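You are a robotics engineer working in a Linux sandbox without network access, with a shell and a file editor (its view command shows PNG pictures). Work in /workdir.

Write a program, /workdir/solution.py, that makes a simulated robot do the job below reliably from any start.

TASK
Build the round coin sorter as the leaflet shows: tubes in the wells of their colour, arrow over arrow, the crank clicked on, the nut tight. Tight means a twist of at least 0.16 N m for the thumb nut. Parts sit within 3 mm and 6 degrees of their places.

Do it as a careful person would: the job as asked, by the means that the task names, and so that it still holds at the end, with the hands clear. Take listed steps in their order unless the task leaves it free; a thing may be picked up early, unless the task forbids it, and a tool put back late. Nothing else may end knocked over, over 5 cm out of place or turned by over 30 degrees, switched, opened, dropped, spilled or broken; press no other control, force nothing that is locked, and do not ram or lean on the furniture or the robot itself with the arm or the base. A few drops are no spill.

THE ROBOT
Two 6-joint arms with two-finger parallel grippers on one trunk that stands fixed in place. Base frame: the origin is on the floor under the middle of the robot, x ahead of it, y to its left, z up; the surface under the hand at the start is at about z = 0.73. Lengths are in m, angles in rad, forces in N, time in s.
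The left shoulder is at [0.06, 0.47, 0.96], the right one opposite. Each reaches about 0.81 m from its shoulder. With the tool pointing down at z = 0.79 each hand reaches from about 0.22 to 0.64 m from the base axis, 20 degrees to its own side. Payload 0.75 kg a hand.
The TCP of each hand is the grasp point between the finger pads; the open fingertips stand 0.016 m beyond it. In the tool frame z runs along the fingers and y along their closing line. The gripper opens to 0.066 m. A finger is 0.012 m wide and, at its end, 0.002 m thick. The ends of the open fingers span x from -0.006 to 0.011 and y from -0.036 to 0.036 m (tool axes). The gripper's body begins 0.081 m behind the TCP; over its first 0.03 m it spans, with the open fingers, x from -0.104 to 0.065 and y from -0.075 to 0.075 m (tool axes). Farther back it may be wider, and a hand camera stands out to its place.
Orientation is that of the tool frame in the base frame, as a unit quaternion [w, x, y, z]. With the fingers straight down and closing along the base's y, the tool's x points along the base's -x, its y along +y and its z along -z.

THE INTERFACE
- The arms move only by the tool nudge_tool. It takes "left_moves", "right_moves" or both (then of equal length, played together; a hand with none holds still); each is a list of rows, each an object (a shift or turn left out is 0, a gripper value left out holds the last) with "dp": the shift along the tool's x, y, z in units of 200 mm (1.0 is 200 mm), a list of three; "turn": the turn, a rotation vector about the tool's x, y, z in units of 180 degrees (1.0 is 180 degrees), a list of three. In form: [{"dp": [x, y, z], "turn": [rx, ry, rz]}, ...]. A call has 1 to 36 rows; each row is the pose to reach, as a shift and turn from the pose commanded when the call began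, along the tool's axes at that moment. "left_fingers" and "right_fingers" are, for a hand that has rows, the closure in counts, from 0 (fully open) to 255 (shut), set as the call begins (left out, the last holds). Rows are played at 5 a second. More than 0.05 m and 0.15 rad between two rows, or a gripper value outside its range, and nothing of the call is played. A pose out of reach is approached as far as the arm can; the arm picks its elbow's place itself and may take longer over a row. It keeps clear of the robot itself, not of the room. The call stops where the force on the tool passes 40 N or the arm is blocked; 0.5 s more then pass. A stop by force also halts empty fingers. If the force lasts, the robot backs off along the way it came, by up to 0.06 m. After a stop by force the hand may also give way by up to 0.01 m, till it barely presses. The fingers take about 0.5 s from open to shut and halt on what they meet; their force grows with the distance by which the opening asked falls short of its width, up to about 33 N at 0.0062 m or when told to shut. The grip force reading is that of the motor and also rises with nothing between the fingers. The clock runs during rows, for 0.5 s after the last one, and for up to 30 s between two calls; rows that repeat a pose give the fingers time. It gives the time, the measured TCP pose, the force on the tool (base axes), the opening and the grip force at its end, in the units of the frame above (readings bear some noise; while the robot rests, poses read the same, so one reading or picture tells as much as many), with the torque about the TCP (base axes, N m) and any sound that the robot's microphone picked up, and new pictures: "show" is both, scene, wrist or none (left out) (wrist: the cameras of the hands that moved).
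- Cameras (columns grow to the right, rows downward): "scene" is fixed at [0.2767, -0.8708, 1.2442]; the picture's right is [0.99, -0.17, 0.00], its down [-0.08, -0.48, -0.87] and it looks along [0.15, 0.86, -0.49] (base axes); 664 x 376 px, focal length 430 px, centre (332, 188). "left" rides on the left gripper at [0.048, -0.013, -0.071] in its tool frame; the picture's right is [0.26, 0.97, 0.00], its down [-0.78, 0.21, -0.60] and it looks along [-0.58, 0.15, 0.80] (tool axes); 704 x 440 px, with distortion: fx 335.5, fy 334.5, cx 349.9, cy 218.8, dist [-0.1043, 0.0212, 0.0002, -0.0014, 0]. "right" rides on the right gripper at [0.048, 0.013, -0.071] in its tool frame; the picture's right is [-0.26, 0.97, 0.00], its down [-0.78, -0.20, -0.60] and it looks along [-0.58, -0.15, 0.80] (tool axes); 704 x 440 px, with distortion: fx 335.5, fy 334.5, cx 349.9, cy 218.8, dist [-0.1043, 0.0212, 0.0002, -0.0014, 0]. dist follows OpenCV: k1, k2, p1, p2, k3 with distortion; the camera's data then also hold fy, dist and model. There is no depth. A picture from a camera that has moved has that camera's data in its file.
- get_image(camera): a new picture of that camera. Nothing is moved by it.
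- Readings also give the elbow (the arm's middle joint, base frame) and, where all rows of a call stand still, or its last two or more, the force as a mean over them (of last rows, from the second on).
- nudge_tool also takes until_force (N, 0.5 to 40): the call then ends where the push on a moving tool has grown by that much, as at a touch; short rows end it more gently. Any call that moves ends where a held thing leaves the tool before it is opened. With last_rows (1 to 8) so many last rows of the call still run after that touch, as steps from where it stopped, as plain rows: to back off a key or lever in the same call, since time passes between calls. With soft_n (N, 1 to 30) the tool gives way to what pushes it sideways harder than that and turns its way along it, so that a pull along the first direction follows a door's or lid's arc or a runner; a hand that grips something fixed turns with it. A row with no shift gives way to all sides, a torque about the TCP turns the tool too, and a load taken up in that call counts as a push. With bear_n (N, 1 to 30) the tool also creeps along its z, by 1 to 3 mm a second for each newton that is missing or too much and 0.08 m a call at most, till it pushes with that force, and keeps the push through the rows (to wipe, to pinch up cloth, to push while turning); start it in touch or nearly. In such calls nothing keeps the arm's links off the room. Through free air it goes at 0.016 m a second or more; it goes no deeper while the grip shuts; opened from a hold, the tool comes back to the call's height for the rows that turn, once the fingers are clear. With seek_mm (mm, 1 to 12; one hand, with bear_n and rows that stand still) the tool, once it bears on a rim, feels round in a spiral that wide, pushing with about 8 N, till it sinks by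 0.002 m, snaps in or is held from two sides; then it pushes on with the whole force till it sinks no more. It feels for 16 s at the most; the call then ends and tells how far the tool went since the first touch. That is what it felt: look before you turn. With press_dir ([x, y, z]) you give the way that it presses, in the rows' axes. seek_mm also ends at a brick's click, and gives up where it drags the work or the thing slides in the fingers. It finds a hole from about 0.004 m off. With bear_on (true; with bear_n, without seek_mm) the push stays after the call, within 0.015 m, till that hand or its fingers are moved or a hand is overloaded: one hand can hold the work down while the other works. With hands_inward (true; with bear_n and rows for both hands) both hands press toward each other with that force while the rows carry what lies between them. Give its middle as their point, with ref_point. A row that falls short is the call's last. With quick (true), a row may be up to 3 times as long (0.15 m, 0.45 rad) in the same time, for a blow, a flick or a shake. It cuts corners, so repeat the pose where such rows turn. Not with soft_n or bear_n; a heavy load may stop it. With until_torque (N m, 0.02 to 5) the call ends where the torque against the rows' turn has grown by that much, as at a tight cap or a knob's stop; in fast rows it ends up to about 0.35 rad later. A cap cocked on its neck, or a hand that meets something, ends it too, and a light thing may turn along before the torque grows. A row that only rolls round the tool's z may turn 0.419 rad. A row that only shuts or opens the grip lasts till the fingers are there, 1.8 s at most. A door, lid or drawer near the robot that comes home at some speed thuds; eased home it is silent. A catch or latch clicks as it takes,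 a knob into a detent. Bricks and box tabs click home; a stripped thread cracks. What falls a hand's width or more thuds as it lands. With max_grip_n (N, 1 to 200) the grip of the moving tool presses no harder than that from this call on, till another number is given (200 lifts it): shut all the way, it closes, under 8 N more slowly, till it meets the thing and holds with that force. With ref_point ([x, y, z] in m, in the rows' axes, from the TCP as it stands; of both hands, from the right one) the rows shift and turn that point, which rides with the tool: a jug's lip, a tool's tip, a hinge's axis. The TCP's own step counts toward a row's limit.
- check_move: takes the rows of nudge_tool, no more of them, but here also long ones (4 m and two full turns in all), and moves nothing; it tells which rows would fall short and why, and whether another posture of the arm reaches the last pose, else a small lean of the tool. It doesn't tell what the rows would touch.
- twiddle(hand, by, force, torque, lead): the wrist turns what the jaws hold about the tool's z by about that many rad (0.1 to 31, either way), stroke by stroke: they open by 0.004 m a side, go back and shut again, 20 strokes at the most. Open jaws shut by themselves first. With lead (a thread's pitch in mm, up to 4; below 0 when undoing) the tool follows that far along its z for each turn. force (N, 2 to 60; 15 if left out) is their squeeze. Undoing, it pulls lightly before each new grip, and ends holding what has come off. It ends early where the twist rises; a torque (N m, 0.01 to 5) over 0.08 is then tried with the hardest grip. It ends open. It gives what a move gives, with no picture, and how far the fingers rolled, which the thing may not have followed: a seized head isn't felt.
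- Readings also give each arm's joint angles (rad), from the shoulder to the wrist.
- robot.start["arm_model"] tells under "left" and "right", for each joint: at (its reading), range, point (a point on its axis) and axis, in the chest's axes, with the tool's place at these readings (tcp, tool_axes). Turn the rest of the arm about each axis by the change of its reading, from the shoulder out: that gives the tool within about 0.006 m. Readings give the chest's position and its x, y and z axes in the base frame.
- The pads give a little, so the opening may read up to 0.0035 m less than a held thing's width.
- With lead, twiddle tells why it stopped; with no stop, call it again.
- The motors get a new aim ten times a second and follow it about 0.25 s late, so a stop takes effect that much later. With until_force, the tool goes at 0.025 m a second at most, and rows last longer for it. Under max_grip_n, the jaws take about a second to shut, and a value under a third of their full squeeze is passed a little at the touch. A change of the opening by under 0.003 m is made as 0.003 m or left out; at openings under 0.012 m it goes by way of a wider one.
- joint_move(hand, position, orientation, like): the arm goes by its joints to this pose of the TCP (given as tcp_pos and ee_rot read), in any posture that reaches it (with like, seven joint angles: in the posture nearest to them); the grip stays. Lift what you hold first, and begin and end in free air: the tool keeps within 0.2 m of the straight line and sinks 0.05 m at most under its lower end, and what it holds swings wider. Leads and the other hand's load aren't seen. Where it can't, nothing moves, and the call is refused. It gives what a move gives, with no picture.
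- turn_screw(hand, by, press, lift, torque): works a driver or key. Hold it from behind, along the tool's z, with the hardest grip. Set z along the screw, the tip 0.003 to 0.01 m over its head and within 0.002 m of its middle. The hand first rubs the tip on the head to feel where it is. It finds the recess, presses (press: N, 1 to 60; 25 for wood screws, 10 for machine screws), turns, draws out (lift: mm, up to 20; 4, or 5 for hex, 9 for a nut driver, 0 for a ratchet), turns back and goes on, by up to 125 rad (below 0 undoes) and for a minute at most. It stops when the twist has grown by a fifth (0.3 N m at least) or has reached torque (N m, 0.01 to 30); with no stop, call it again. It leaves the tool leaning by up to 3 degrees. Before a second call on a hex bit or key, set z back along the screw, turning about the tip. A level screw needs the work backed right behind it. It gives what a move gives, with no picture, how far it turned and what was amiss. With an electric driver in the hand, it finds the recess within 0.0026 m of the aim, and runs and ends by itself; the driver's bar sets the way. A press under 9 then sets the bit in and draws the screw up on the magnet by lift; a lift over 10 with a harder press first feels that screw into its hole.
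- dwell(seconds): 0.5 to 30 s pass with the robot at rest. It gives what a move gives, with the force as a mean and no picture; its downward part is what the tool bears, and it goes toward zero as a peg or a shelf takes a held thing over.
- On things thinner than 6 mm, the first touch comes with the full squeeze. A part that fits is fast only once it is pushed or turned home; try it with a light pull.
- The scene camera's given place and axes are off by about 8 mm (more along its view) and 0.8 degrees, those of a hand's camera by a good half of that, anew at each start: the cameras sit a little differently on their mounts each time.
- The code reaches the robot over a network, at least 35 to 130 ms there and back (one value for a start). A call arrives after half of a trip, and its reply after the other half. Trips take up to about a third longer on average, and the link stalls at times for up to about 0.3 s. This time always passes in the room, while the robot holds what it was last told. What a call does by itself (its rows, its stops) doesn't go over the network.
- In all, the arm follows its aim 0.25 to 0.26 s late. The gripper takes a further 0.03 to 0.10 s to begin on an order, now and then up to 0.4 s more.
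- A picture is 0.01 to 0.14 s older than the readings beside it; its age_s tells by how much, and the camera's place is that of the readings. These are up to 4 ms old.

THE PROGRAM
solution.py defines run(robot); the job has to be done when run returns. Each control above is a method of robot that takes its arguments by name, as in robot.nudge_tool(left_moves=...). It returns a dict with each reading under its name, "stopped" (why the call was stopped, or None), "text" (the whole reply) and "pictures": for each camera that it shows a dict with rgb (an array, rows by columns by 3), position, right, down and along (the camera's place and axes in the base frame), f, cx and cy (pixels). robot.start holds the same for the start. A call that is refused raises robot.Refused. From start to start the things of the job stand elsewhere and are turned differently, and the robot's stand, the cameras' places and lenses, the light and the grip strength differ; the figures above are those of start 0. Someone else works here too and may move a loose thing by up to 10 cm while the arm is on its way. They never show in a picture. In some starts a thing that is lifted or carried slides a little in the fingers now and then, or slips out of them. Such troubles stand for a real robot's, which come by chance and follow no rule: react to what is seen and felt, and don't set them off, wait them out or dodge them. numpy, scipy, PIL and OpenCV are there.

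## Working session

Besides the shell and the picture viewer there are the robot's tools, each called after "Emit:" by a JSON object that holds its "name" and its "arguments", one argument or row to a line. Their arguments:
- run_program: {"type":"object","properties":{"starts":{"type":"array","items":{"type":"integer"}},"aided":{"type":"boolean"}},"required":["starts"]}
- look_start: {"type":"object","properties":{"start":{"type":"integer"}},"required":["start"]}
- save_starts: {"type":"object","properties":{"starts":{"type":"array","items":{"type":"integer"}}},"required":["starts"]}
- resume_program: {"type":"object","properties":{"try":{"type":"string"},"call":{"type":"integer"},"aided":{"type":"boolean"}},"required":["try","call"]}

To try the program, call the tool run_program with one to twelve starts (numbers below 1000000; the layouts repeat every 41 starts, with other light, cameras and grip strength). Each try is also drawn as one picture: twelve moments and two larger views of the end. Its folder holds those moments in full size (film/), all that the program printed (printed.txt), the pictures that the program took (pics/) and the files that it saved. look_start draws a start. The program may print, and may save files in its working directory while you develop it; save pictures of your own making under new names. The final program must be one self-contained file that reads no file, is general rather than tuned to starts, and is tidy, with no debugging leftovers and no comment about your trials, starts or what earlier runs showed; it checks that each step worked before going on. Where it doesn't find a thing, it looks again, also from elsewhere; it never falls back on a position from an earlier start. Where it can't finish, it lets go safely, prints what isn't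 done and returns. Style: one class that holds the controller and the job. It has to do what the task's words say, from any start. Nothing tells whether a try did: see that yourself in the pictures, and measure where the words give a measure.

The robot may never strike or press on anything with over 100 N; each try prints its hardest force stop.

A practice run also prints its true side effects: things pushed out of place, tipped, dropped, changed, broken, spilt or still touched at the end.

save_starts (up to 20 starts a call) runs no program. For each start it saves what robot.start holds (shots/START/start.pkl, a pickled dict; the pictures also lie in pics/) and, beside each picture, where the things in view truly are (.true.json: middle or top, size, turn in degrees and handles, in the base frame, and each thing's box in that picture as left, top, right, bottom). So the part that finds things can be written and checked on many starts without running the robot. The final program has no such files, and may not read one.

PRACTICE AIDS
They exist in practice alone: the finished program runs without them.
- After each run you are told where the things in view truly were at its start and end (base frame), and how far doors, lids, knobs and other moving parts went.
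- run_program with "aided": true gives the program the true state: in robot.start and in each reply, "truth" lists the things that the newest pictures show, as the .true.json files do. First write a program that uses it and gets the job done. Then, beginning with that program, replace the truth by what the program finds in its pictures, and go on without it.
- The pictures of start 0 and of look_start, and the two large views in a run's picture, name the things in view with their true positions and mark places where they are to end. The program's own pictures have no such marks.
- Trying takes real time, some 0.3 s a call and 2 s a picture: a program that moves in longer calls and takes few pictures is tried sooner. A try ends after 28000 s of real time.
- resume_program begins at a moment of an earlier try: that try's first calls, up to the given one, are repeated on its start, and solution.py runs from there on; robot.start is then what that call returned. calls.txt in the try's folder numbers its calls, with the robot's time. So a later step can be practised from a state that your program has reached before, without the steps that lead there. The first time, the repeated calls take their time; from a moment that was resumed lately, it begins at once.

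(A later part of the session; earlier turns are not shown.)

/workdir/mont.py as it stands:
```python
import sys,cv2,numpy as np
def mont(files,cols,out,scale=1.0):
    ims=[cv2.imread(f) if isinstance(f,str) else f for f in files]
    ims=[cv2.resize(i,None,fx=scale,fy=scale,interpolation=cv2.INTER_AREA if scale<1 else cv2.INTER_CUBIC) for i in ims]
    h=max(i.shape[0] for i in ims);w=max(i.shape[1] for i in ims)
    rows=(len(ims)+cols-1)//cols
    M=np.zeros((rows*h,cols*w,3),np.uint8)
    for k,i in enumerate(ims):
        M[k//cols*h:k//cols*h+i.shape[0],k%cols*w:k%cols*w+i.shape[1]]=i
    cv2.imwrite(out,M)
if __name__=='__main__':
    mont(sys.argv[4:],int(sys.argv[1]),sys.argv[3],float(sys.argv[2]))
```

Emit:
{"name": "run_program", "arguments": {
  "starts": [0],
  "aided": true
}}

```text
start 0: the program ran to its end; ended at 32 s after 17 calls; force stops 0; side effects: none; picture: runs/003_start0/film.png
truly, at the start (base frame, m): round coin sorter base middle [0.474, -0.06, 0.741], turned -90.0 degrees; five pence tube middle [0.4, 0.278, 0.771], turned -90.0 degrees; one penny tube middle [0.32, 0.344, 0.771], turned -90.0 degrees; twenty pence tube middle [0.4, 0.146, 0.771], turned -90.0 degrees; one pound tube middle [0.32, 0.212, 0.771], turned -90.0 degrees; ten pence tube middle [0.4, 0.344, 0.771], turned -90.0 degrees; two pence tube middle [0.32, 0.278, 0.771], turned -90.0 degrees; fifty pence tube middle [0.32, 0.146, 0.771], turned -90.0 degrees; two pound tube middle [0.4, 0.212, 0.771], turned -90.0 degrees; pillar middle [0.505, 0.2, 0.78], turned -90.0 degrees; pillar middle [0.57, 0.2, 0.78], turned -90.0 degrees; pillar middle [0.505, 0.14, 0.78], turned -90.0 degrees; pillar middle [0.57, 0.14, 0.78], turned -90.0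 degrees; gauge plate middle [0.508, -0.288, 0.766], turned -90.0 degrees; hopper ring middle [0.334, -0.39, 0.746], turned -90.0 degrees; coin wheel middle [0.54, 0.307, 0.747], turned -90.0 degrees
truly, at the end (base frame, m): round coin sorter base middle [0.474, -0.06, 0.741], turned -90.0 degrees; ten pence tube middle [0.4, 0.344, 0.771], turned -90.0 degrees; fifty pence tube middle [0.32, 0.146, 0.771], turned -90.0 degrees; pillar middle [0.505, 0.2, 0.78], turned -90.0 degrees; pillar middle [0.57, 0.2, 0.78], turned -90.0 degrees; pillar middle [0.505, 0.14, 0.78], turned -90.0 degrees; pillar middle [0.57, 0.14, 0.78], turned -90.0 degrees; gauge plate middle [0.508, -0.288, 0.766], turned -90.0 degrees; hopper ring middle [0.334, -0.39, 0.746], turned -90.0 degrees; coin wheel middle [0.54, 0.307, 0.747], turned -90.0 degrees; collar middle [0.299, -0.248, 0.739], turned -90.0 degrees; crank middle [0.379, -0.254, 0.754], turned -90.0 degrees; thumb nut middle [0.513, -0.428, 0.741], turned -90.0 degrees; tube tray middle [0.445, 0.245, 0.739], turned -90.0 degrees; hopper tray middle [0.424, -0.338, 0.736], turned -90.0 degrees; coin sorter leaflet middle [0.768, -0.034, 0.863], turned -81.0 degrees
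5]
right_contact_force: [-8.6, -7.0, 0.0]
right_wrist_torque: [0.28, -0.19, 0.07]
right_opening: 0.0659
right_grasp_force: 0.0
right_joint angles: [0.782, 1.035, 0.0, 0.262, -0.22, 1.604, 0.747]
right_elbow: [0.2651, -0.2671, 1.0619]
right hand out of reach, approached as far as the arm can: row 8 (row 8: the arm is stretched; short by 0.016 m and 0.017 rad)
right joints allow a turn about the tool's z of: [2.269, -3.665]
chest position: [-0.0, -0.0001, 0.9601]
chest axes: [[1.0, 0.0, 0.0], [0.0, 1.0, 0.0], [0.0, 0.0, 1.0]]
dict_keys(['stopped', 'text', 't', 'left_tcp_pos', 'left_ee_rot', 'left_contact_force', 'left_wrist_torque', 'left_opening', 'left_grasp_force', 'left_joint angles', 'left_elbow', 'right_tcp_pos', 'right_ee_rot', 'right_contact_force', 'right_wrist_torque', 'right_opening', 'right_grasp_force', 'right_joint angles', 'right_elbow', 'right hand out of reach, approached as far as the arm can', "right joints allow a turn about the tool's z of", 'chest position', 'chest axes', 'truth', 'pictures'])
right [ 0.63 -0.14  0.93] err [-83.8  63.6  20.6] [ 0.36 -3.06 -0.07] None 5.6 [-7.7, -6.4, -0.7]
right [ 0.63 -0.04  0.93] err [-83.8 -36.2  20.6] [ 0.36 -3.06 -0.07] None 6.5 [-5.5, -5.4, 0.9]
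right [0.63 0.04 0.93] err [ -83.6 -115.9   20.7] [ 0.47 -3.06 -0.05] None 7.3 [-4.6, -4.5, 1.2]
right [0.6  0.04 0.86] err [ -83.6 -119.7   -3.6] [-1.02 -1.32 -0.13] None 9.1 [19.0, 19.5, -2.9]
right [ 0.6  -0.04  0.86] err [ -85.  -116.3   -0.6] [-0.8  -1.44 -0.1 ] None 10.7 [14.2, 13.0, -1.8]
right [ 0.6  -0.14  0.86] err [ -85.1 -114.5    2.8] [-0.23 -1.44 -0.03] None 12.6 [13.5, 8.4, -3.2]
right [ 0.43 -0.06  0.86] err [ -81.1 -118.1   -0.5] [-0.23 -2.64  0.34] None 15.1 [9.5, 8.1, -4.5]
right [ 0.43 -0.06  0.8 ] err [ -77.8 -114.8   12.5] [ 1.15 -3.55  0.23] None 16.5 [1.7, 2.9, 5.9]
right [ 0.45 -0.28  0.86] err [ -81.4 -113.9    2. ] [ 0.92 -2.52  0.11] None 19.2 [10.4, 3.1, -4.6]
right [ 0.33 -0.25  0.8 ] err [ -77.6 -114.8    1.2] [ 0.92 -2.86 -0.11] None 21.2 [6.4, 3.0, -1.8]
right [ 0.3  -0.37  0.84] err [ -77.8 -113.9   -3.2] [ 1.15 -3.21  0.11] None 23.3 [9.8, 0.7, -6.7]
right [ 0.47 -0.42  0.79] err [ -76.8 -111.2    7.4] [ 1.38 -3.44  0.  ] None 25.7 [-9.0, 2.7, 1.5]
left [0.32 0.25 0.9 ] err [ 3.3 -0.9  7.3] [-0.8  -0.46  0.  ] None 27.6 [2.3, -0.6, 5.8]
left [0.48 0.17 0.87] err [-1.2 -2.1 -0.6] [-0.23  0.   -0.11] None 30.0 [-15.7, 10.6, -0.8]
left [0.5  0.3  0.85] err [ -1.7  -2.5 -12.8] [ 0.23  1.72 -0.11] None 32.1 [16.0, -6.2, -3.2]
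```

```bash
cd /workdir; ls runs/003_start0 runs/003_start0/pics runs/003_start0/film; head -30 runs/003_start0/printed.txt; cat runs/003_start0/calls.txt | cut -c1-200
```

```text
runs/003_start0:
calls.txt
film
film.png
log.pkl
pics
printed.txt
solution.py

runs/003_start0/film:
00_0s.png
01_6s.png
02_6s.png
03_11s.png
04_11s.png
05_16s.png
06_16s.png
07_23s.png
08_23s.png
09_30s.png
10_30s.png
11_32s.png

runs/003_start0/pics:
000_left.json
000_left.png
000_right.json
000_right.png
000_scene.json
000_scene.png
001_left.json
001_left.png
002_right.json
002_right.png
003_right.json
003_right.png
005_right.json
005_right.png
006_right.json
006_right.png
007_right.json
007_right.png
008_right.json
008_right.png
010_right.json
010_right.png
011_right.json
011_right.png
012_right.json
012_right.png
014_right.json
014_right.png
015_right.json
015_right.png
016_right.json
016_right.png
018_right.json
018_right.png
019_left.json
019_left.png
020_left.json
020_left.png
022_left.json
022_left.png
left [0.31 0.3  1.  ] err [ 1.  -0.4 -2. ] [0.23 0.46 0.34] None 2.3 [9.2, -7.4, 3.2]
right [ 0.55 -0.06  0.95] err [-16.8  -1.6   4.1] [ 0.58  1.36 -0.01] None 4.7 [-8.6, -7.0, 0.0]
t: 4.7
left_tcp_pos: [0.3108, 0.2999, 0.9978]
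left_ee_rot: [-0.004, -0.003, 1.0, 0.002]
left_contact_force: [8.5, -6.4, 2.5]
left_wrist_torque: [0.23, 0.22, -0.02]
left_opening: 0.0659
left_grasp_force: 0.0
left_joint angles: [0.593, -0.154, 0.0, 1.953, 0.003, 1.353, 0.599]
left_elbow: [0.0711, 0.4629, 1.266]
right_tcp_pos: [0.5332, -0.0616, 0.9541]
right_ee_rot: [0.162, 0.001, 0.987, 0.005]
right_contact_force: [-8.6, -7.0, 0.0]
right_wrist_torque: [0.28, -0.19, 0.07]
right_opening: 0.0659
right_grasp_force: 0.0
right_joint angles: [0.782, 1.035, 0.0, 0.262, -0.22, 1.604, 0.747]
right_elbow: [0.2651, -0.2671, 1.0619]
right hand out of reach, approached as far as the arm can: row 8 (row 8: the arm is stretched; short by 0.016 m and 0.017 rad)
right joints allow a turn about the tool's z of: [2.269, -3.665]
chest position: [-0.0, -0.0001, 0.9601]
chest axes: [[1.0, 0.0, 0.0], [0.0, 1.0, 0.0], [0.0, 0.0, 1.0]]
dict_keys(['stopped', 'text', 't', 'left_tcp_pos', 'left_ee_rot', 'left_contact_force', 'left_wrist_torque', 'left_opening', 'left_grasp_force', 'left_joint angles', 'left_elbow', 'right_tcp_pos', 'right_ee_rot', 'right_contact_force', 'right_wrist_torque', 'right_opening', 'right_grasp_force', 'right_joint angles', 'right_elbow', 'right hand out of reach, approached as far as the arm can', "right joints allow a turn about the tool's z of", 'chest position', 'chest axes', 'truth', 'pictures'])
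right [ 0.63 -0.14  0.93] err [-83.8  63.6  20.6] [ 0.36 -3.06 -0.07] None 5.6 [-7.7, -6.4, -0.7]
right [ 0.63 -0.04  0.93] err [-83.8 -36.2  20.6] [ 0.36 -3.06 -0.07] None 6.5 [-5.5, -5.4, 0.9]
right [0.63 0.04 0.93] err [ -83.6 -115.9   20.7] [ 0.47 -3.06 -0.05] None 7.3 [-4.6, -4.5, 1.2]
right [0.6  0.04 0.86] err [ -83.6 -119.7   -3.6] [-1.02 -1.32 -0.13] None 9.1 [19.0, 19.5, -2.9]
right [ 0.6  -0.04  0.86] err [ -85.  -116.3   -0.6] [-0.8  -1.44 -0.1 ] None 10.7 [14.2, 13.0, -1.8]
right [ 0.6  -0.14  0.86] err [ -85.1 -114.5    2.8] [-0.23 -1.44 -0.03] None 12.6 [13.5, 8.4, -3.2]
1 2.3 s nudge_tool
2 4.7 s nudge_tool
3 5.6 s nudge_tool
4 6.5 s nudge_tool
5 7.3 s nudge_tool
6 9.1 s nudge_tool
7 10.7 s nudge_tool
8 12.6 s nudge_tool
9 15.1 s nudge_tool
10 16.5 s nudge_tool
11 19.2 s nudge_tool
12 21.2 s nudge_tool
13 23.3 s nudge_tool
14 25.7 s nudge_tool
15 27.6 s nudge_tool
16 30.0 s nudge_tool
17 32.1 s nudge_tool
```

View /workdir/runs/003_start0/film.png

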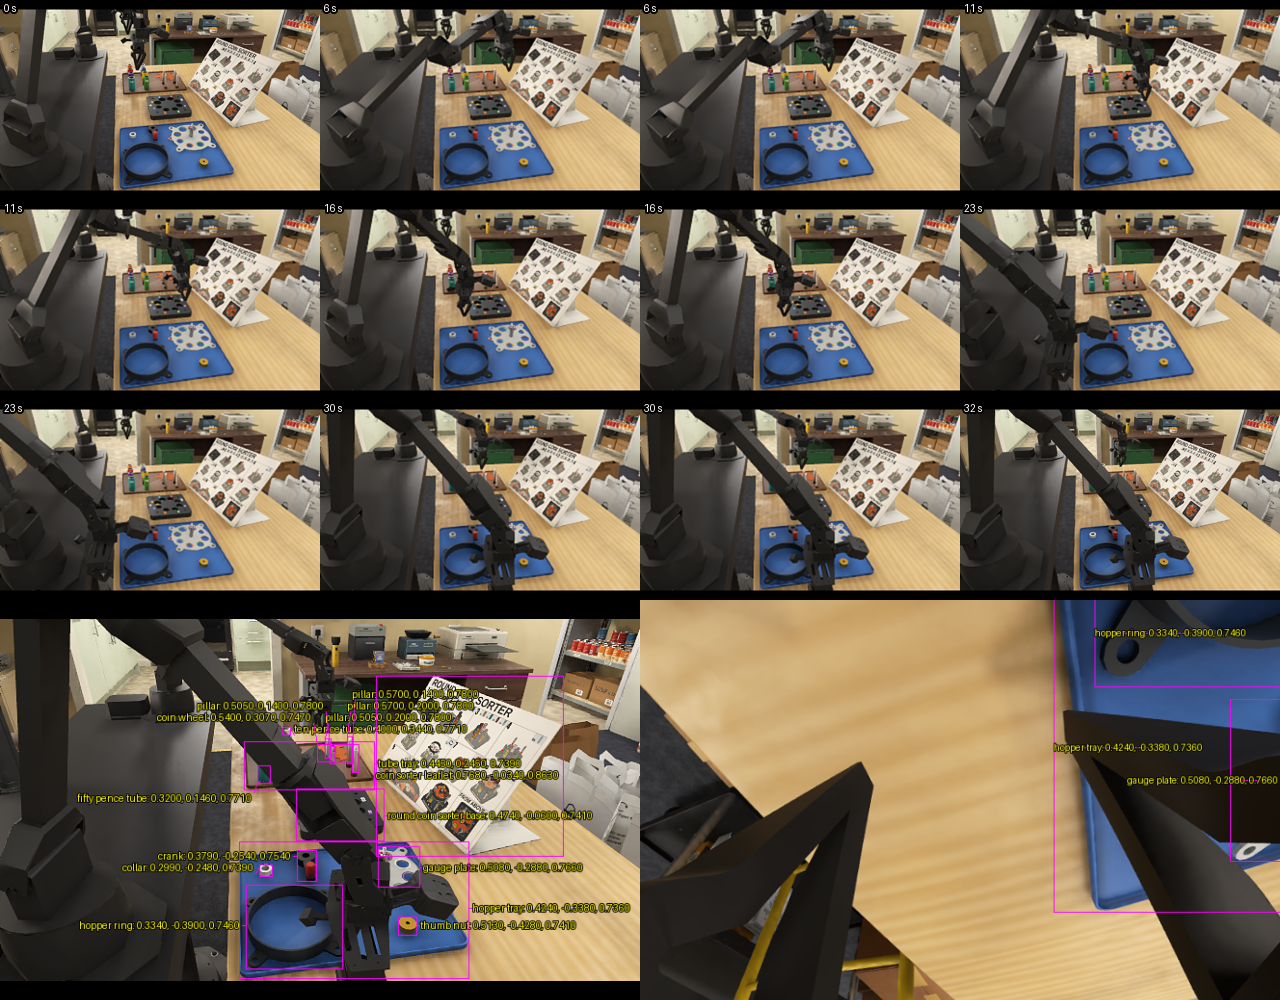

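```bash
cd /workdir; python3 - <<'E'
import cv2
from mont import mont
ims=[cv2.rotate(cv2.imread(f'runs/003_start0/pics/{n}_right.png'),cv2.ROTATE_180) for n in ['002','006','007','008']]
mont(ims,2,'v/m.png',1.4)
E
```

```text
(no output)
```

View /workdir/v/m.png

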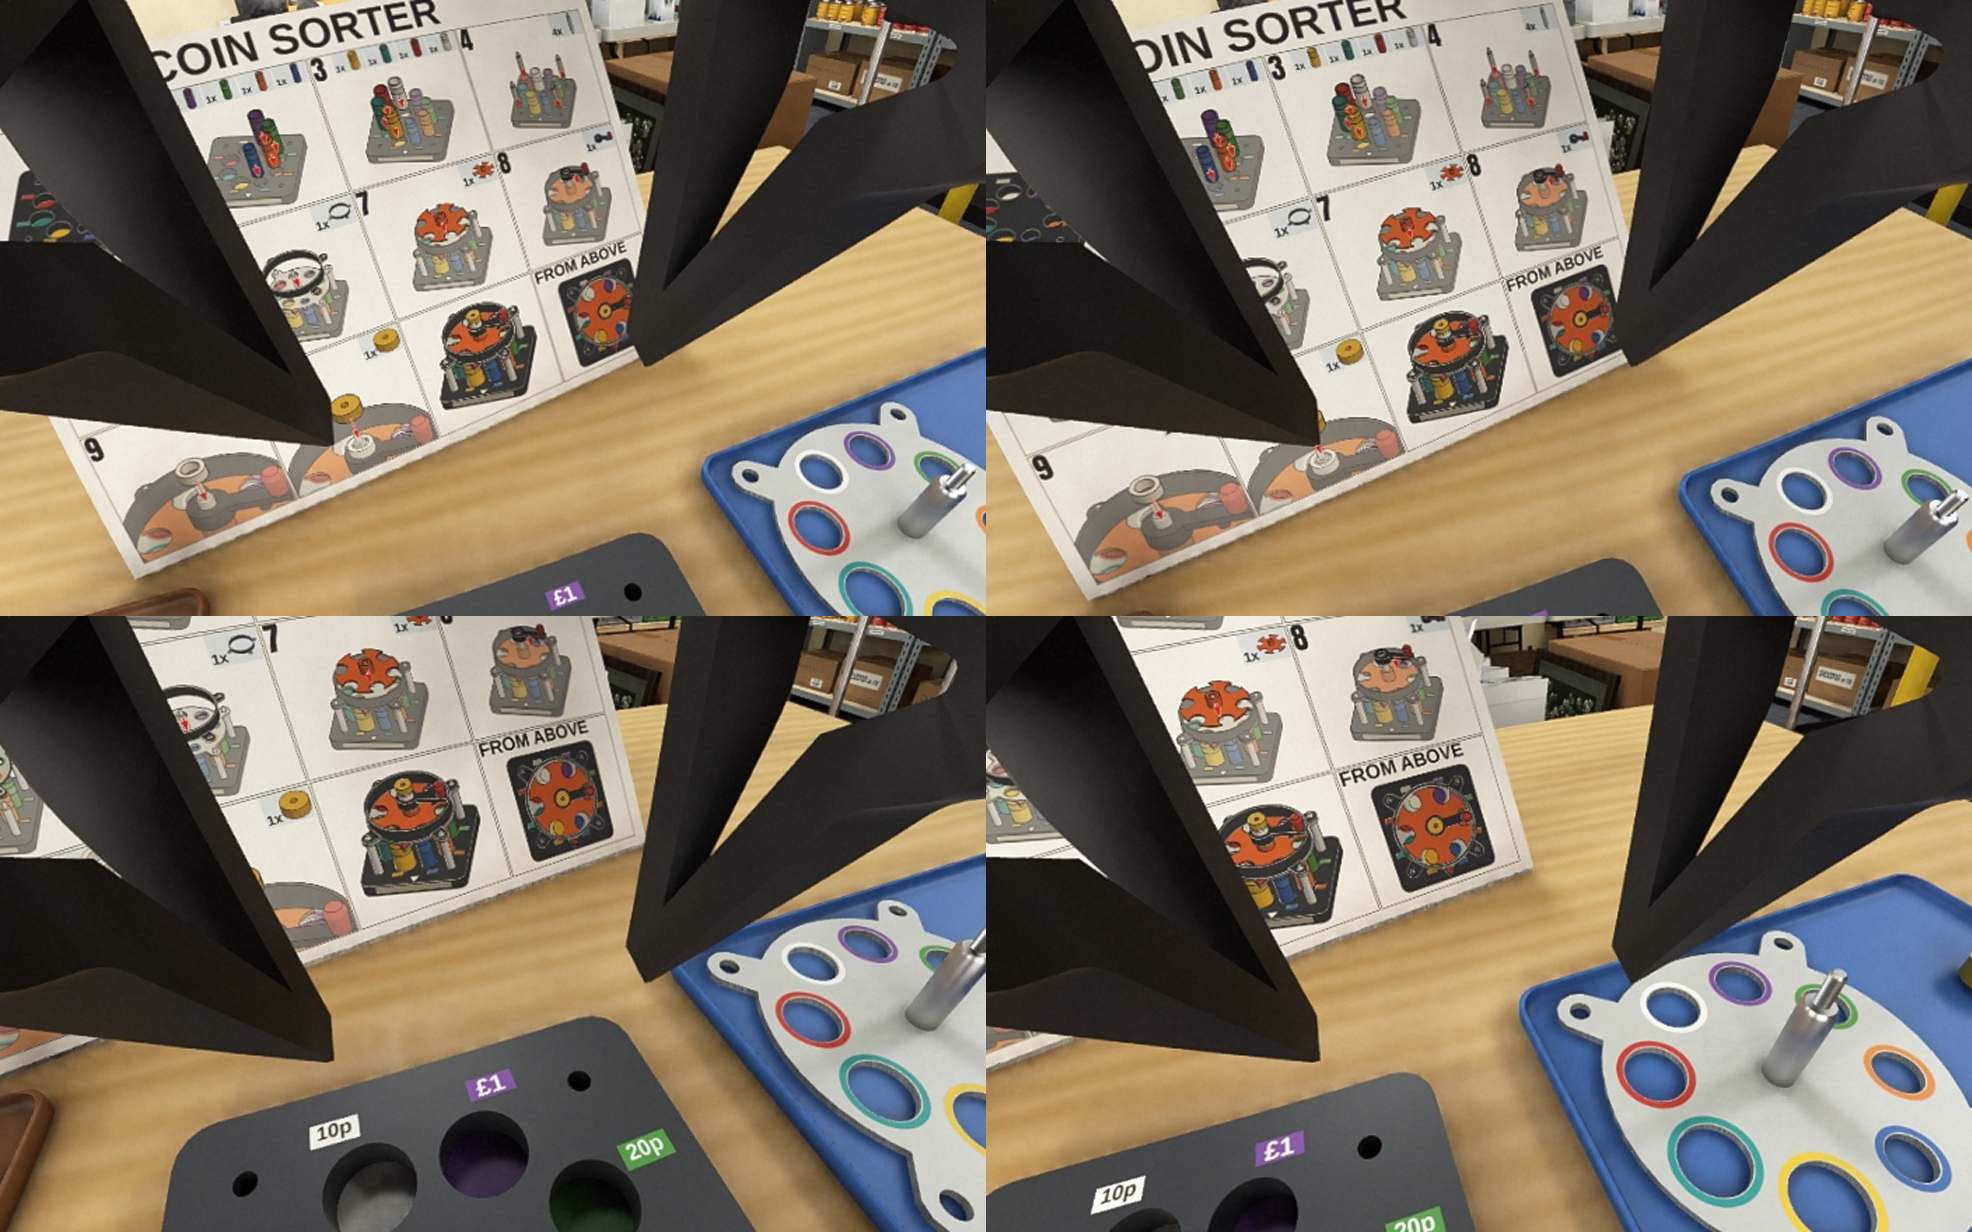

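```bash
cd /workdir; cat > lib0.py <<'E'
import numpy as np, pickle, time
from scipy.spatial.transform import Rotation as Rot
DOWN=np.diag([-1.,1,-1])
def Rq(q): return Rot.from_quat([q[1],q[2],q[3],q[0]]).as_matrix()
def rz(a): return Rot.from_euler('z',a,degrees=True).as_matrix()
def ry(a): return Rot.from_euler('y',a,degrees=True).as_matrix()
def tool(yaw,tilt): return rz(yaw)@ry(-tilt)@DOWN
SH={'left':np.array([.06,.47,.96]),'right':np.array([.06,-.47,.96])}
def reach(h,p,R): return np.linalg.norm(np.array(p)-0.2*R[:,2]-SH[h])
CAMP={'left':np.array([.048,-.013,-.071]),'right':np.array([.048,.013,-.071])}
CAMA={'left':np.array([-.577,.153,.802]),'right':np.array([-.577,-.153,.802])}
CAMD={'left':np.array([-.776,.207,-.597]),'right':np.array([-.776,-.207,-.597])}
def lookpose(h,t,d,yaw,tilt,up=0.2):
    R=tool(yaw,tilt); a=CAMA[h]-up*CAMD[h]; a/=np.linalg.norm(a)
    return np.array(t)-R@(a*d+CAMP[h]),R
class C:
    def __init__(s,robot):
        s.r=robot; s.last=robot.start; s.log=[]
        s.cmd={h:(np.array(s.last[h+'_tcp_pos']),DOWN.copy()) for h in('left','right')}
    def go(s,h,p,R,show='wrist',step=0.04,hold=2,tag='',**k):
        p0,R0=s.cmd[h]; p=np.array(p,float)
        if reach(h,p,R)>0.598: print('skip',tag,p,reach(h,p,R)); return
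        d=R0.T@(p-p0); w=Rot.from_matrix(R0.T@R).as_rotvec()
        n=int(max(1,np.ceil(np.linalg.norm(d)/step),np.ceil(np.linalg.norm(w)/0.14)))
        rows=[dict(dp=list(d*min(i,n)/n/0.2),turn=list(w*min(i,n)/n/np.pi)) for i in range(1,n+1+hold)]
        t0=time.time()
        o=s.r.nudge_tool(**{h+'_moves':rows},show=show,**k)
        s.cmd[h]=(p,R); s.last=o; s.log.append(dict(h=h,p=p,R=R,o=o,tag=tag))
        print(len(s.log)-1,tag,h,np.round(p,3),'err',np.round((np.array(o[h+'_tcp_pos'])-p)*1000,1),np.round(Rot.from_matrix(Rq(o[h+'_ee_rot'])@R.T).as_rotvec(degrees=True),2),o['stopped'],o['t'],o[h+'_contact_force'],'%.1fs'%(time.time()-t0),[o[k] for k in o if 'reach' in k])
        return o
    def look(s,h,t,d,yaw,tilt,tag='',**k):
        p,R=lookpose(h,t,d,yaw,tilt); return s.go(h,p,R,tag=tag,**k)
E
cat > exp1.py <<'E'
def run(robot):
    c=C(robot)
    B=[0.474,-0.06,0.752]
    c.go('left',[0.31,0.33,1.0],DOWN,show='none')
    for d,yaw,tilt in [(.2,0,0),(.17,30,0),(.2,53,0),(.25,53,10),(.18,80,-5),(.18,120,-10),(.2,160,-15),(.2,200,-25),(.16,215,-36),(.22,215,-36),(.18,150,-10),(.15,53,-5),(.16,53,-15),(.2,-30,-5)]:
        c.look('right',B,d,yaw,tilt,'base')
    P=[0.515,-0.288,0.74]
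    for d,yaw,tilt in [(.2,0,-5),(.18,22,-20),(.18,80,-15),(.18,140,-20),(.18,180,-30),(.2,100,10),(.2,22,15)]:
        c.look('right',P,d,yaw,tilt,'plate')
    for d,yaw,tilt in [(.15,-60,0),(.13,0,-20),(.13,60,10)]:
        c.look('right',[0.513,-0.428,0.74],d,yaw,tilt,'nut')
    for d,yaw,tilt in [(.18,20,-5),(.18,20,-30),(.18,100,-10),(.16,170,-30)]:
        c.look('right',[0.334,-0.39,0.745],d,yaw,tilt,'ring')
    for d,yaw,tilt in [(.14,170,-30),(.14,120,0),(.14,60,-10),(.14,10,0),(.17,10,20)]:
        c.look('right',[0.379,-0.254,0.745],d,yaw,tilt,'crank')
    for d,yaw,tilt in [(.13,30,-5),(.13,100,-20)]:
        c.look('right',[0.299,-0.248,0.74],d,yaw,tilt,'collar')
    for f in (0,80,160,220,255,0):
        c.go('right',[0.38,-0.2,0.86],tool(40,0),right_fingers=f,hold=5,tag='fing')
    c.go('right',[0.3,-0.35,0.95],DOWN,show='none')
    T=[0.36,0.245,0.77]
    for d,yaw,tilt in [(.25,0,-10),(.22,-40,-25),(.2,-90,-10),(.22,-150,-20),(.22,-200,-30),(.2,-100,0)]:
        c.look('left',T,d,yaw,tilt,'tubes')
    for d,yaw,tilt in [(.2,-90,0),(.18,-35,-5),(.17,-35,15),(.18,10,0)]:
        c.look('left',[0.537,0.17,0.78],d,yaw,tilt,'pillars')
    for d,yaw,tilt in [(.18,0,-10),(.17,-60,-10),(.16,-130,-10),(.15,-180,-30),(.2,-90,0)]:
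        c.look('left',[0.54,0.307,0.745],d,yaw,tilt,'wheel')
    for d,yaw,tilt in [(.25,-50,10),(.22,-50,15),(.3,-30,10)]:
        c.look('left',B,d,yaw,tilt,'base')
    for f in (0,80,160,220,255,0):
        c.go('left',[0.33,0.05,0.88],tool(-50,0),left_fingers=f,hold=5,tag='fing')
    # friction
    p=np.array([0.36,0.02,0.88]);R=tool(-55,5)
    for ax in range(3):
        for k in [0,1,2,3,4,6,8,7,6,5,4,2,0,-2,-4,-2,0]:
            c.go('left',p+np.eye(3)[ax]*k*0.001,R,show='none',hold=1,tag='fr%d %d'%(ax,k))
    pickle.dump(c.log,open('log.pkl','wb'))
E
cat lib0.py exp1.py > solution.py
python3 - <<'E'
exec(open('/workdir/solution.py').read())
class F:
    start={'left_tcp_pos':[.31,.17,1.05],'right_tcp_pos':[.34,-.1,.97]}
def go(s,h,p,R,tag='',**k):
    if not tag.startswith('fr') and (reach(h,p,R)>0.598 or p[2]<0.86): print(tag,h,np.round(p,3),round(reach(h,p,R),3))
C.go=go
import os; os.chdir('/tmp')
run(F)
E
```

```text
base right [ 0.452 -0.066  0.835] 0.568
base right [ 0.464 -0.077  0.846] 0.584
base right [ 0.473 -0.072  0.847] 0.589
base right [ 0.453 -0.08   0.822] 0.439
base right [ 0.479 -0.071  0.847] 0.576
base right [ 0.466 -0.065  0.818] 0.594
base right [ 0.471 -0.056  0.828] 0.638
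base right [ 0.457 -0.04   0.864] 0.598
plate right [ 0.49  -0.279  0.852] 0.495
plate right [ 0.518 -0.279  0.835] 0.568
plate right [ 0.508 -0.289  0.835] 0.517
plate right [ 0.506 -0.289  0.835] 0.458
plate right [ 0.492 -0.295  0.833] 0.378
plate right [ 0.515 -0.342  0.842] 0.478
plate right [ 0.454 -0.303  0.837] 0.383
nut right [ 0.509 -0.414  0.805] 0.455
nut right [ 0.523 -0.427  0.786] 0.534
nut right [ 0.505 -0.439  0.785] 0.428
ring right [ 0.314 -0.39   0.839] 0.295
ring right [ 0.353 -0.376  0.838] 0.411
ring right [ 0.329 -0.401  0.84 ] 0.293
ring right [ 0.312 -0.391  0.818] 0.184
crank right [ 0.36  -0.253  0.798] 0.309
crank right [ 0.382 -0.264  0.801] 0.384
crank right [ 0.377 -0.253  0.801] 0.417
crank right [ 0.369 -0.253  0.801] 0.379
crank right [ 0.33  -0.257  0.815] 0.288
collar right [ 0.297 -0.248  0.787] 0.343
collar right [ 0.296 -0.238  0.786] 0.374
pillars left [0.499 0.19  0.854] 0.477
wheel left [0.53 0.3  0.84] 0.538
wheel left [0.531 0.311 0.83 ] 0.528
wheel left [0.54  0.314 0.821] 0.496
wheel left [0.52  0.31  0.808] 0.394
wheel left [0.531 0.342 0.855] 0.497
```

```bash
cd /workdir; sed -i 's/(.16,-130,-10),(.15,-180,-30)/(.17,-130,-10),(.18,-180,-30)/' exp1.py; cat lib0.py exp1.py > solution.py
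```

```text
(no output)
```

Emit:
{"name": "run_program", "arguments": {
  "starts": [0],
  "aided": true
}}

```text
start 0: the program ran to its end; ended at 207 s after 116 calls; force stops 0; side effects: none; picture: runs/004_start0/film.png
truly, at the start (base frame, m): round coin sorter base middle [0.474, -0.06, 0.741], turned -90.0 degrees; five pence tube middle [0.4, 0.278, 0.771], turned -90.0 degrees; one penny tube middle [0.32, 0.344, 0.771], turned -90.0 degrees; twenty pence tube middle [0.4, 0.146, 0.771], turned -90.0 degrees; one pound tube middle [0.32, 0.212, 0.771], turned -90.0 degrees; ten pence tube middle [0.4, 0.344, 0.771], turned -90.0 degrees; two pence tube middle [0.32, 0.278, 0.771], turned -90.0 degrees; fifty pence tube middle [0.32, 0.146, 0.771], turned -90.0 degrees; two pound tube middle [0.4, 0.212, 0.771], turned -90.0 degrees; pillar middle [0.505, 0.2, 0.78], turned -90.0 degrees; pillar middle [0.57, 0.2, 0.78], turned -90.0 degrees; pillar middle [0.505, 0.14, 0.78], turned -90.0 degrees; pillar middle [0.57, 0.14, 0.78], turned -90.0 degrees; gauge plate middle [0.508, -0.288, 0.766], turned -90.0 degrees; hopper ring middle [0.334, -0.39, 0.746], turned -90.0 degrees; coin wheel middle [0.54, 0.307, 0.747], turned -90.0 degrees
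truly, at the end (base frame, m): round coin sorter base middle [0.474, -0.06, 0.741], turned -90.0 degrees; twenty pence tube middle [0.4, 0.146, 0.771], turned -90.0 degrees; fifty pence tube middle [0.32, 0.146, 0.771], turned -90.0 degrees; two pound tube middle [0.4, 0.212, 0.771], turned -90.0 degrees; pillar middle [0.505, 0.2, 0.78], turned -90.0 degrees; pillar middle [0.57, 0.2, 0.78], turned -90.0 degrees; pillar middle [0.505, 0.14, 0.78], turned -90.0 degrees; pillar middle [0.57, 0.14, 0.78], turned -90.0 degrees; gauge plate middle [0.508, -0.288, 0.766], turned -90.0 degrees; hopper ring middle [0.334, -0.39, 0.746], turned -90.0 degrees; coin wheel middle [0.54, 0.307, 0.747], turned -90.0 degrees; collar middle [0.299, -0.248, 0.739], turned -90.0 degrees; crank middle [0.379, -0.254, 0.754], turned -90.0 degrees; thumb nut middle [0.513, -0.428, 0.741], turned -90.0 degrees; hopper tray middle [0.424, -0.338, 0.736], turned -90.0 degrees; tube tray middle [0.445, 0.245, 0.739], turned -90.0 degrees
e 183.4 [-5.7, 10.0, -5.1] 0.6s []
94 fr1 0 left [0.36 0.02 0.88] err [-0.3  3.9 -7.2] [ 1.19  0.76 -0.08] None 184.5 [-7.2, 12.2, -3.2] 0.6s []
95 fr1 -2 left [0.36  0.018 0.88 ] err [ 0.3  4.2 -4.2] [ 0.93  0.51 -0.07] None 185.5 [-8.4, 13.7, -1.9] 0.6s []
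96 fr1 -4 left [0.36  0.016 0.88 ] err [ 0.1  3.9 -1.3] [ 0.72  0.36 -0.07] None 186.6 [-10.5, 16.9, -1.4] 0.6s []
97 fr1 -2 left [0.36  0.018 0.88 ] err [ 0.1  1.7 -1.2] [ 0.72  0.36 -0.07] None 187.7 [-6.0, 9.1, -0.2] 0.7s []
98 fr1 0 left [0.36 0.02 0.88] err [-0.2  0.5 -2.2] [ 0.93  0.51 -0.07] None 188.7 [5.7, -8.3, 5.0] 1.3s []
99 fr2 0 left [0.36 0.02 0.88] err [-0.3  0.7 -2.5] [ 0.93  0.51 -0.07] None 189.7 [5.6, -7.8, 3.4] 0.7s []
100 fr2 1 left [0.36  0.02  0.881] err [-0.4  0.8 -3.7] [ 0.93  0.51 -0.07] None 190.8 [1.9, -1.8, 0.6] 0.8s []
101 fr2 2 left [0.36  0.02  0.882] err [-0.5  1.  -4.9] [ 0.93  0.51 -0.07] None 191.8 [4.5, -7.0, 1.2] 0.7s []
102 fr2 3 left [0.36  0.02  0.883] err [-0.6  1.2 -6. ] [ 0.93  0.51 -0.07] None 192.9 [-0.5, 0.8, -1.4] 0.6s []
103 fr2 4 left [0.36  0.02  0.884] err [-0.8  1.7 -7.2] [ 0.98  0.61 -0.08] None 193.9 [-0.9, 0.1, -1.7] 0.6s []
104 fr2 6 left [0.36  0.02  0.886] err [-1.1  2.1 -8.9] [ 1.19  0.76 -0.08] None 194.9 [2.4, -2.9, -2.2] 0.6s []
105 fr2 8 left [0.36  0.02  0.888] err [ -1.6   2.7 -10.7] [ 1.35  0.81 -0.07] None 196.0 [3.1, -4.2, -2.2] 0.6s []
106 fr2 7 left [0.36  0.02  0.887] err [-1.6  2.7 -9.5] [ 1.35  0.81 -0.07] None 197.0 [-1.4, 0.8, -2.6] 0.7s []
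107 fr2 6 left [0.36  0.02  0.886] err [-1.5  2.6 -8.4] [ 1.35  0.81 -0.07] None 198.1 [0.2, -0.4, -2.0] 1.1s []
108 fr2 5 left [0.36  0.02  0.885] err [-1.5  2.5 -7.2] [ 1.35  0.81 -0.07] None 199.1 [-2.8, 5.1, -1.6] 1.5s []
109 fr2 4 left [0.36  0.02  0.884] err [-1.5  2.5 -6.2] [ 1.35  0.81 -0.07] None 200.2 [1.5, -3.1, 0.5] 0.9s []
110 fr2 2 left [0.36  0.02  0.882] err [-0.9  1.6 -4.3] [ 1.14  0.66 -0.07] None 201.2 [3.8, -6.7, 1.9] 0.9s []
111 fr2 0 left [0.36 0.02 0.88] err [-0.7  1.4 -2.4] [ 0.98  0.61 -0.08] None 202.3 [4.0, -7.3, 3.0] 0.8s []
112 fr2 -2 left [0.36  0.02  0.878] err [-0.6  1.1 -1.7] [ 0.88  0.41 -0.07] None 203.3 [4.8, -8.5, 2.6] 0.8s []
113 fr2 -4 left [0.36  0.02  0.876] err [0.  0.3 0. ] [ 0.57  0.31 -0.08] None 204.4 [4.1, -6.3, 3.4] 0.8s []
114 fr2 -2 left [0.36  0.02  0.878] err [-0.2  0.7 -2.5] [ 0.57  0.31 -0.08] None 205.4 [3.6, -4.2, 1.2] 0.8s []
115 fr2 0 left [0.36 0.02 0.88] err [-0.6  1.4 -4.5] [ 0.93  0.51 -0.07] None 206.5 [-2.5, 4.5, -1.6] 0.9s []
```

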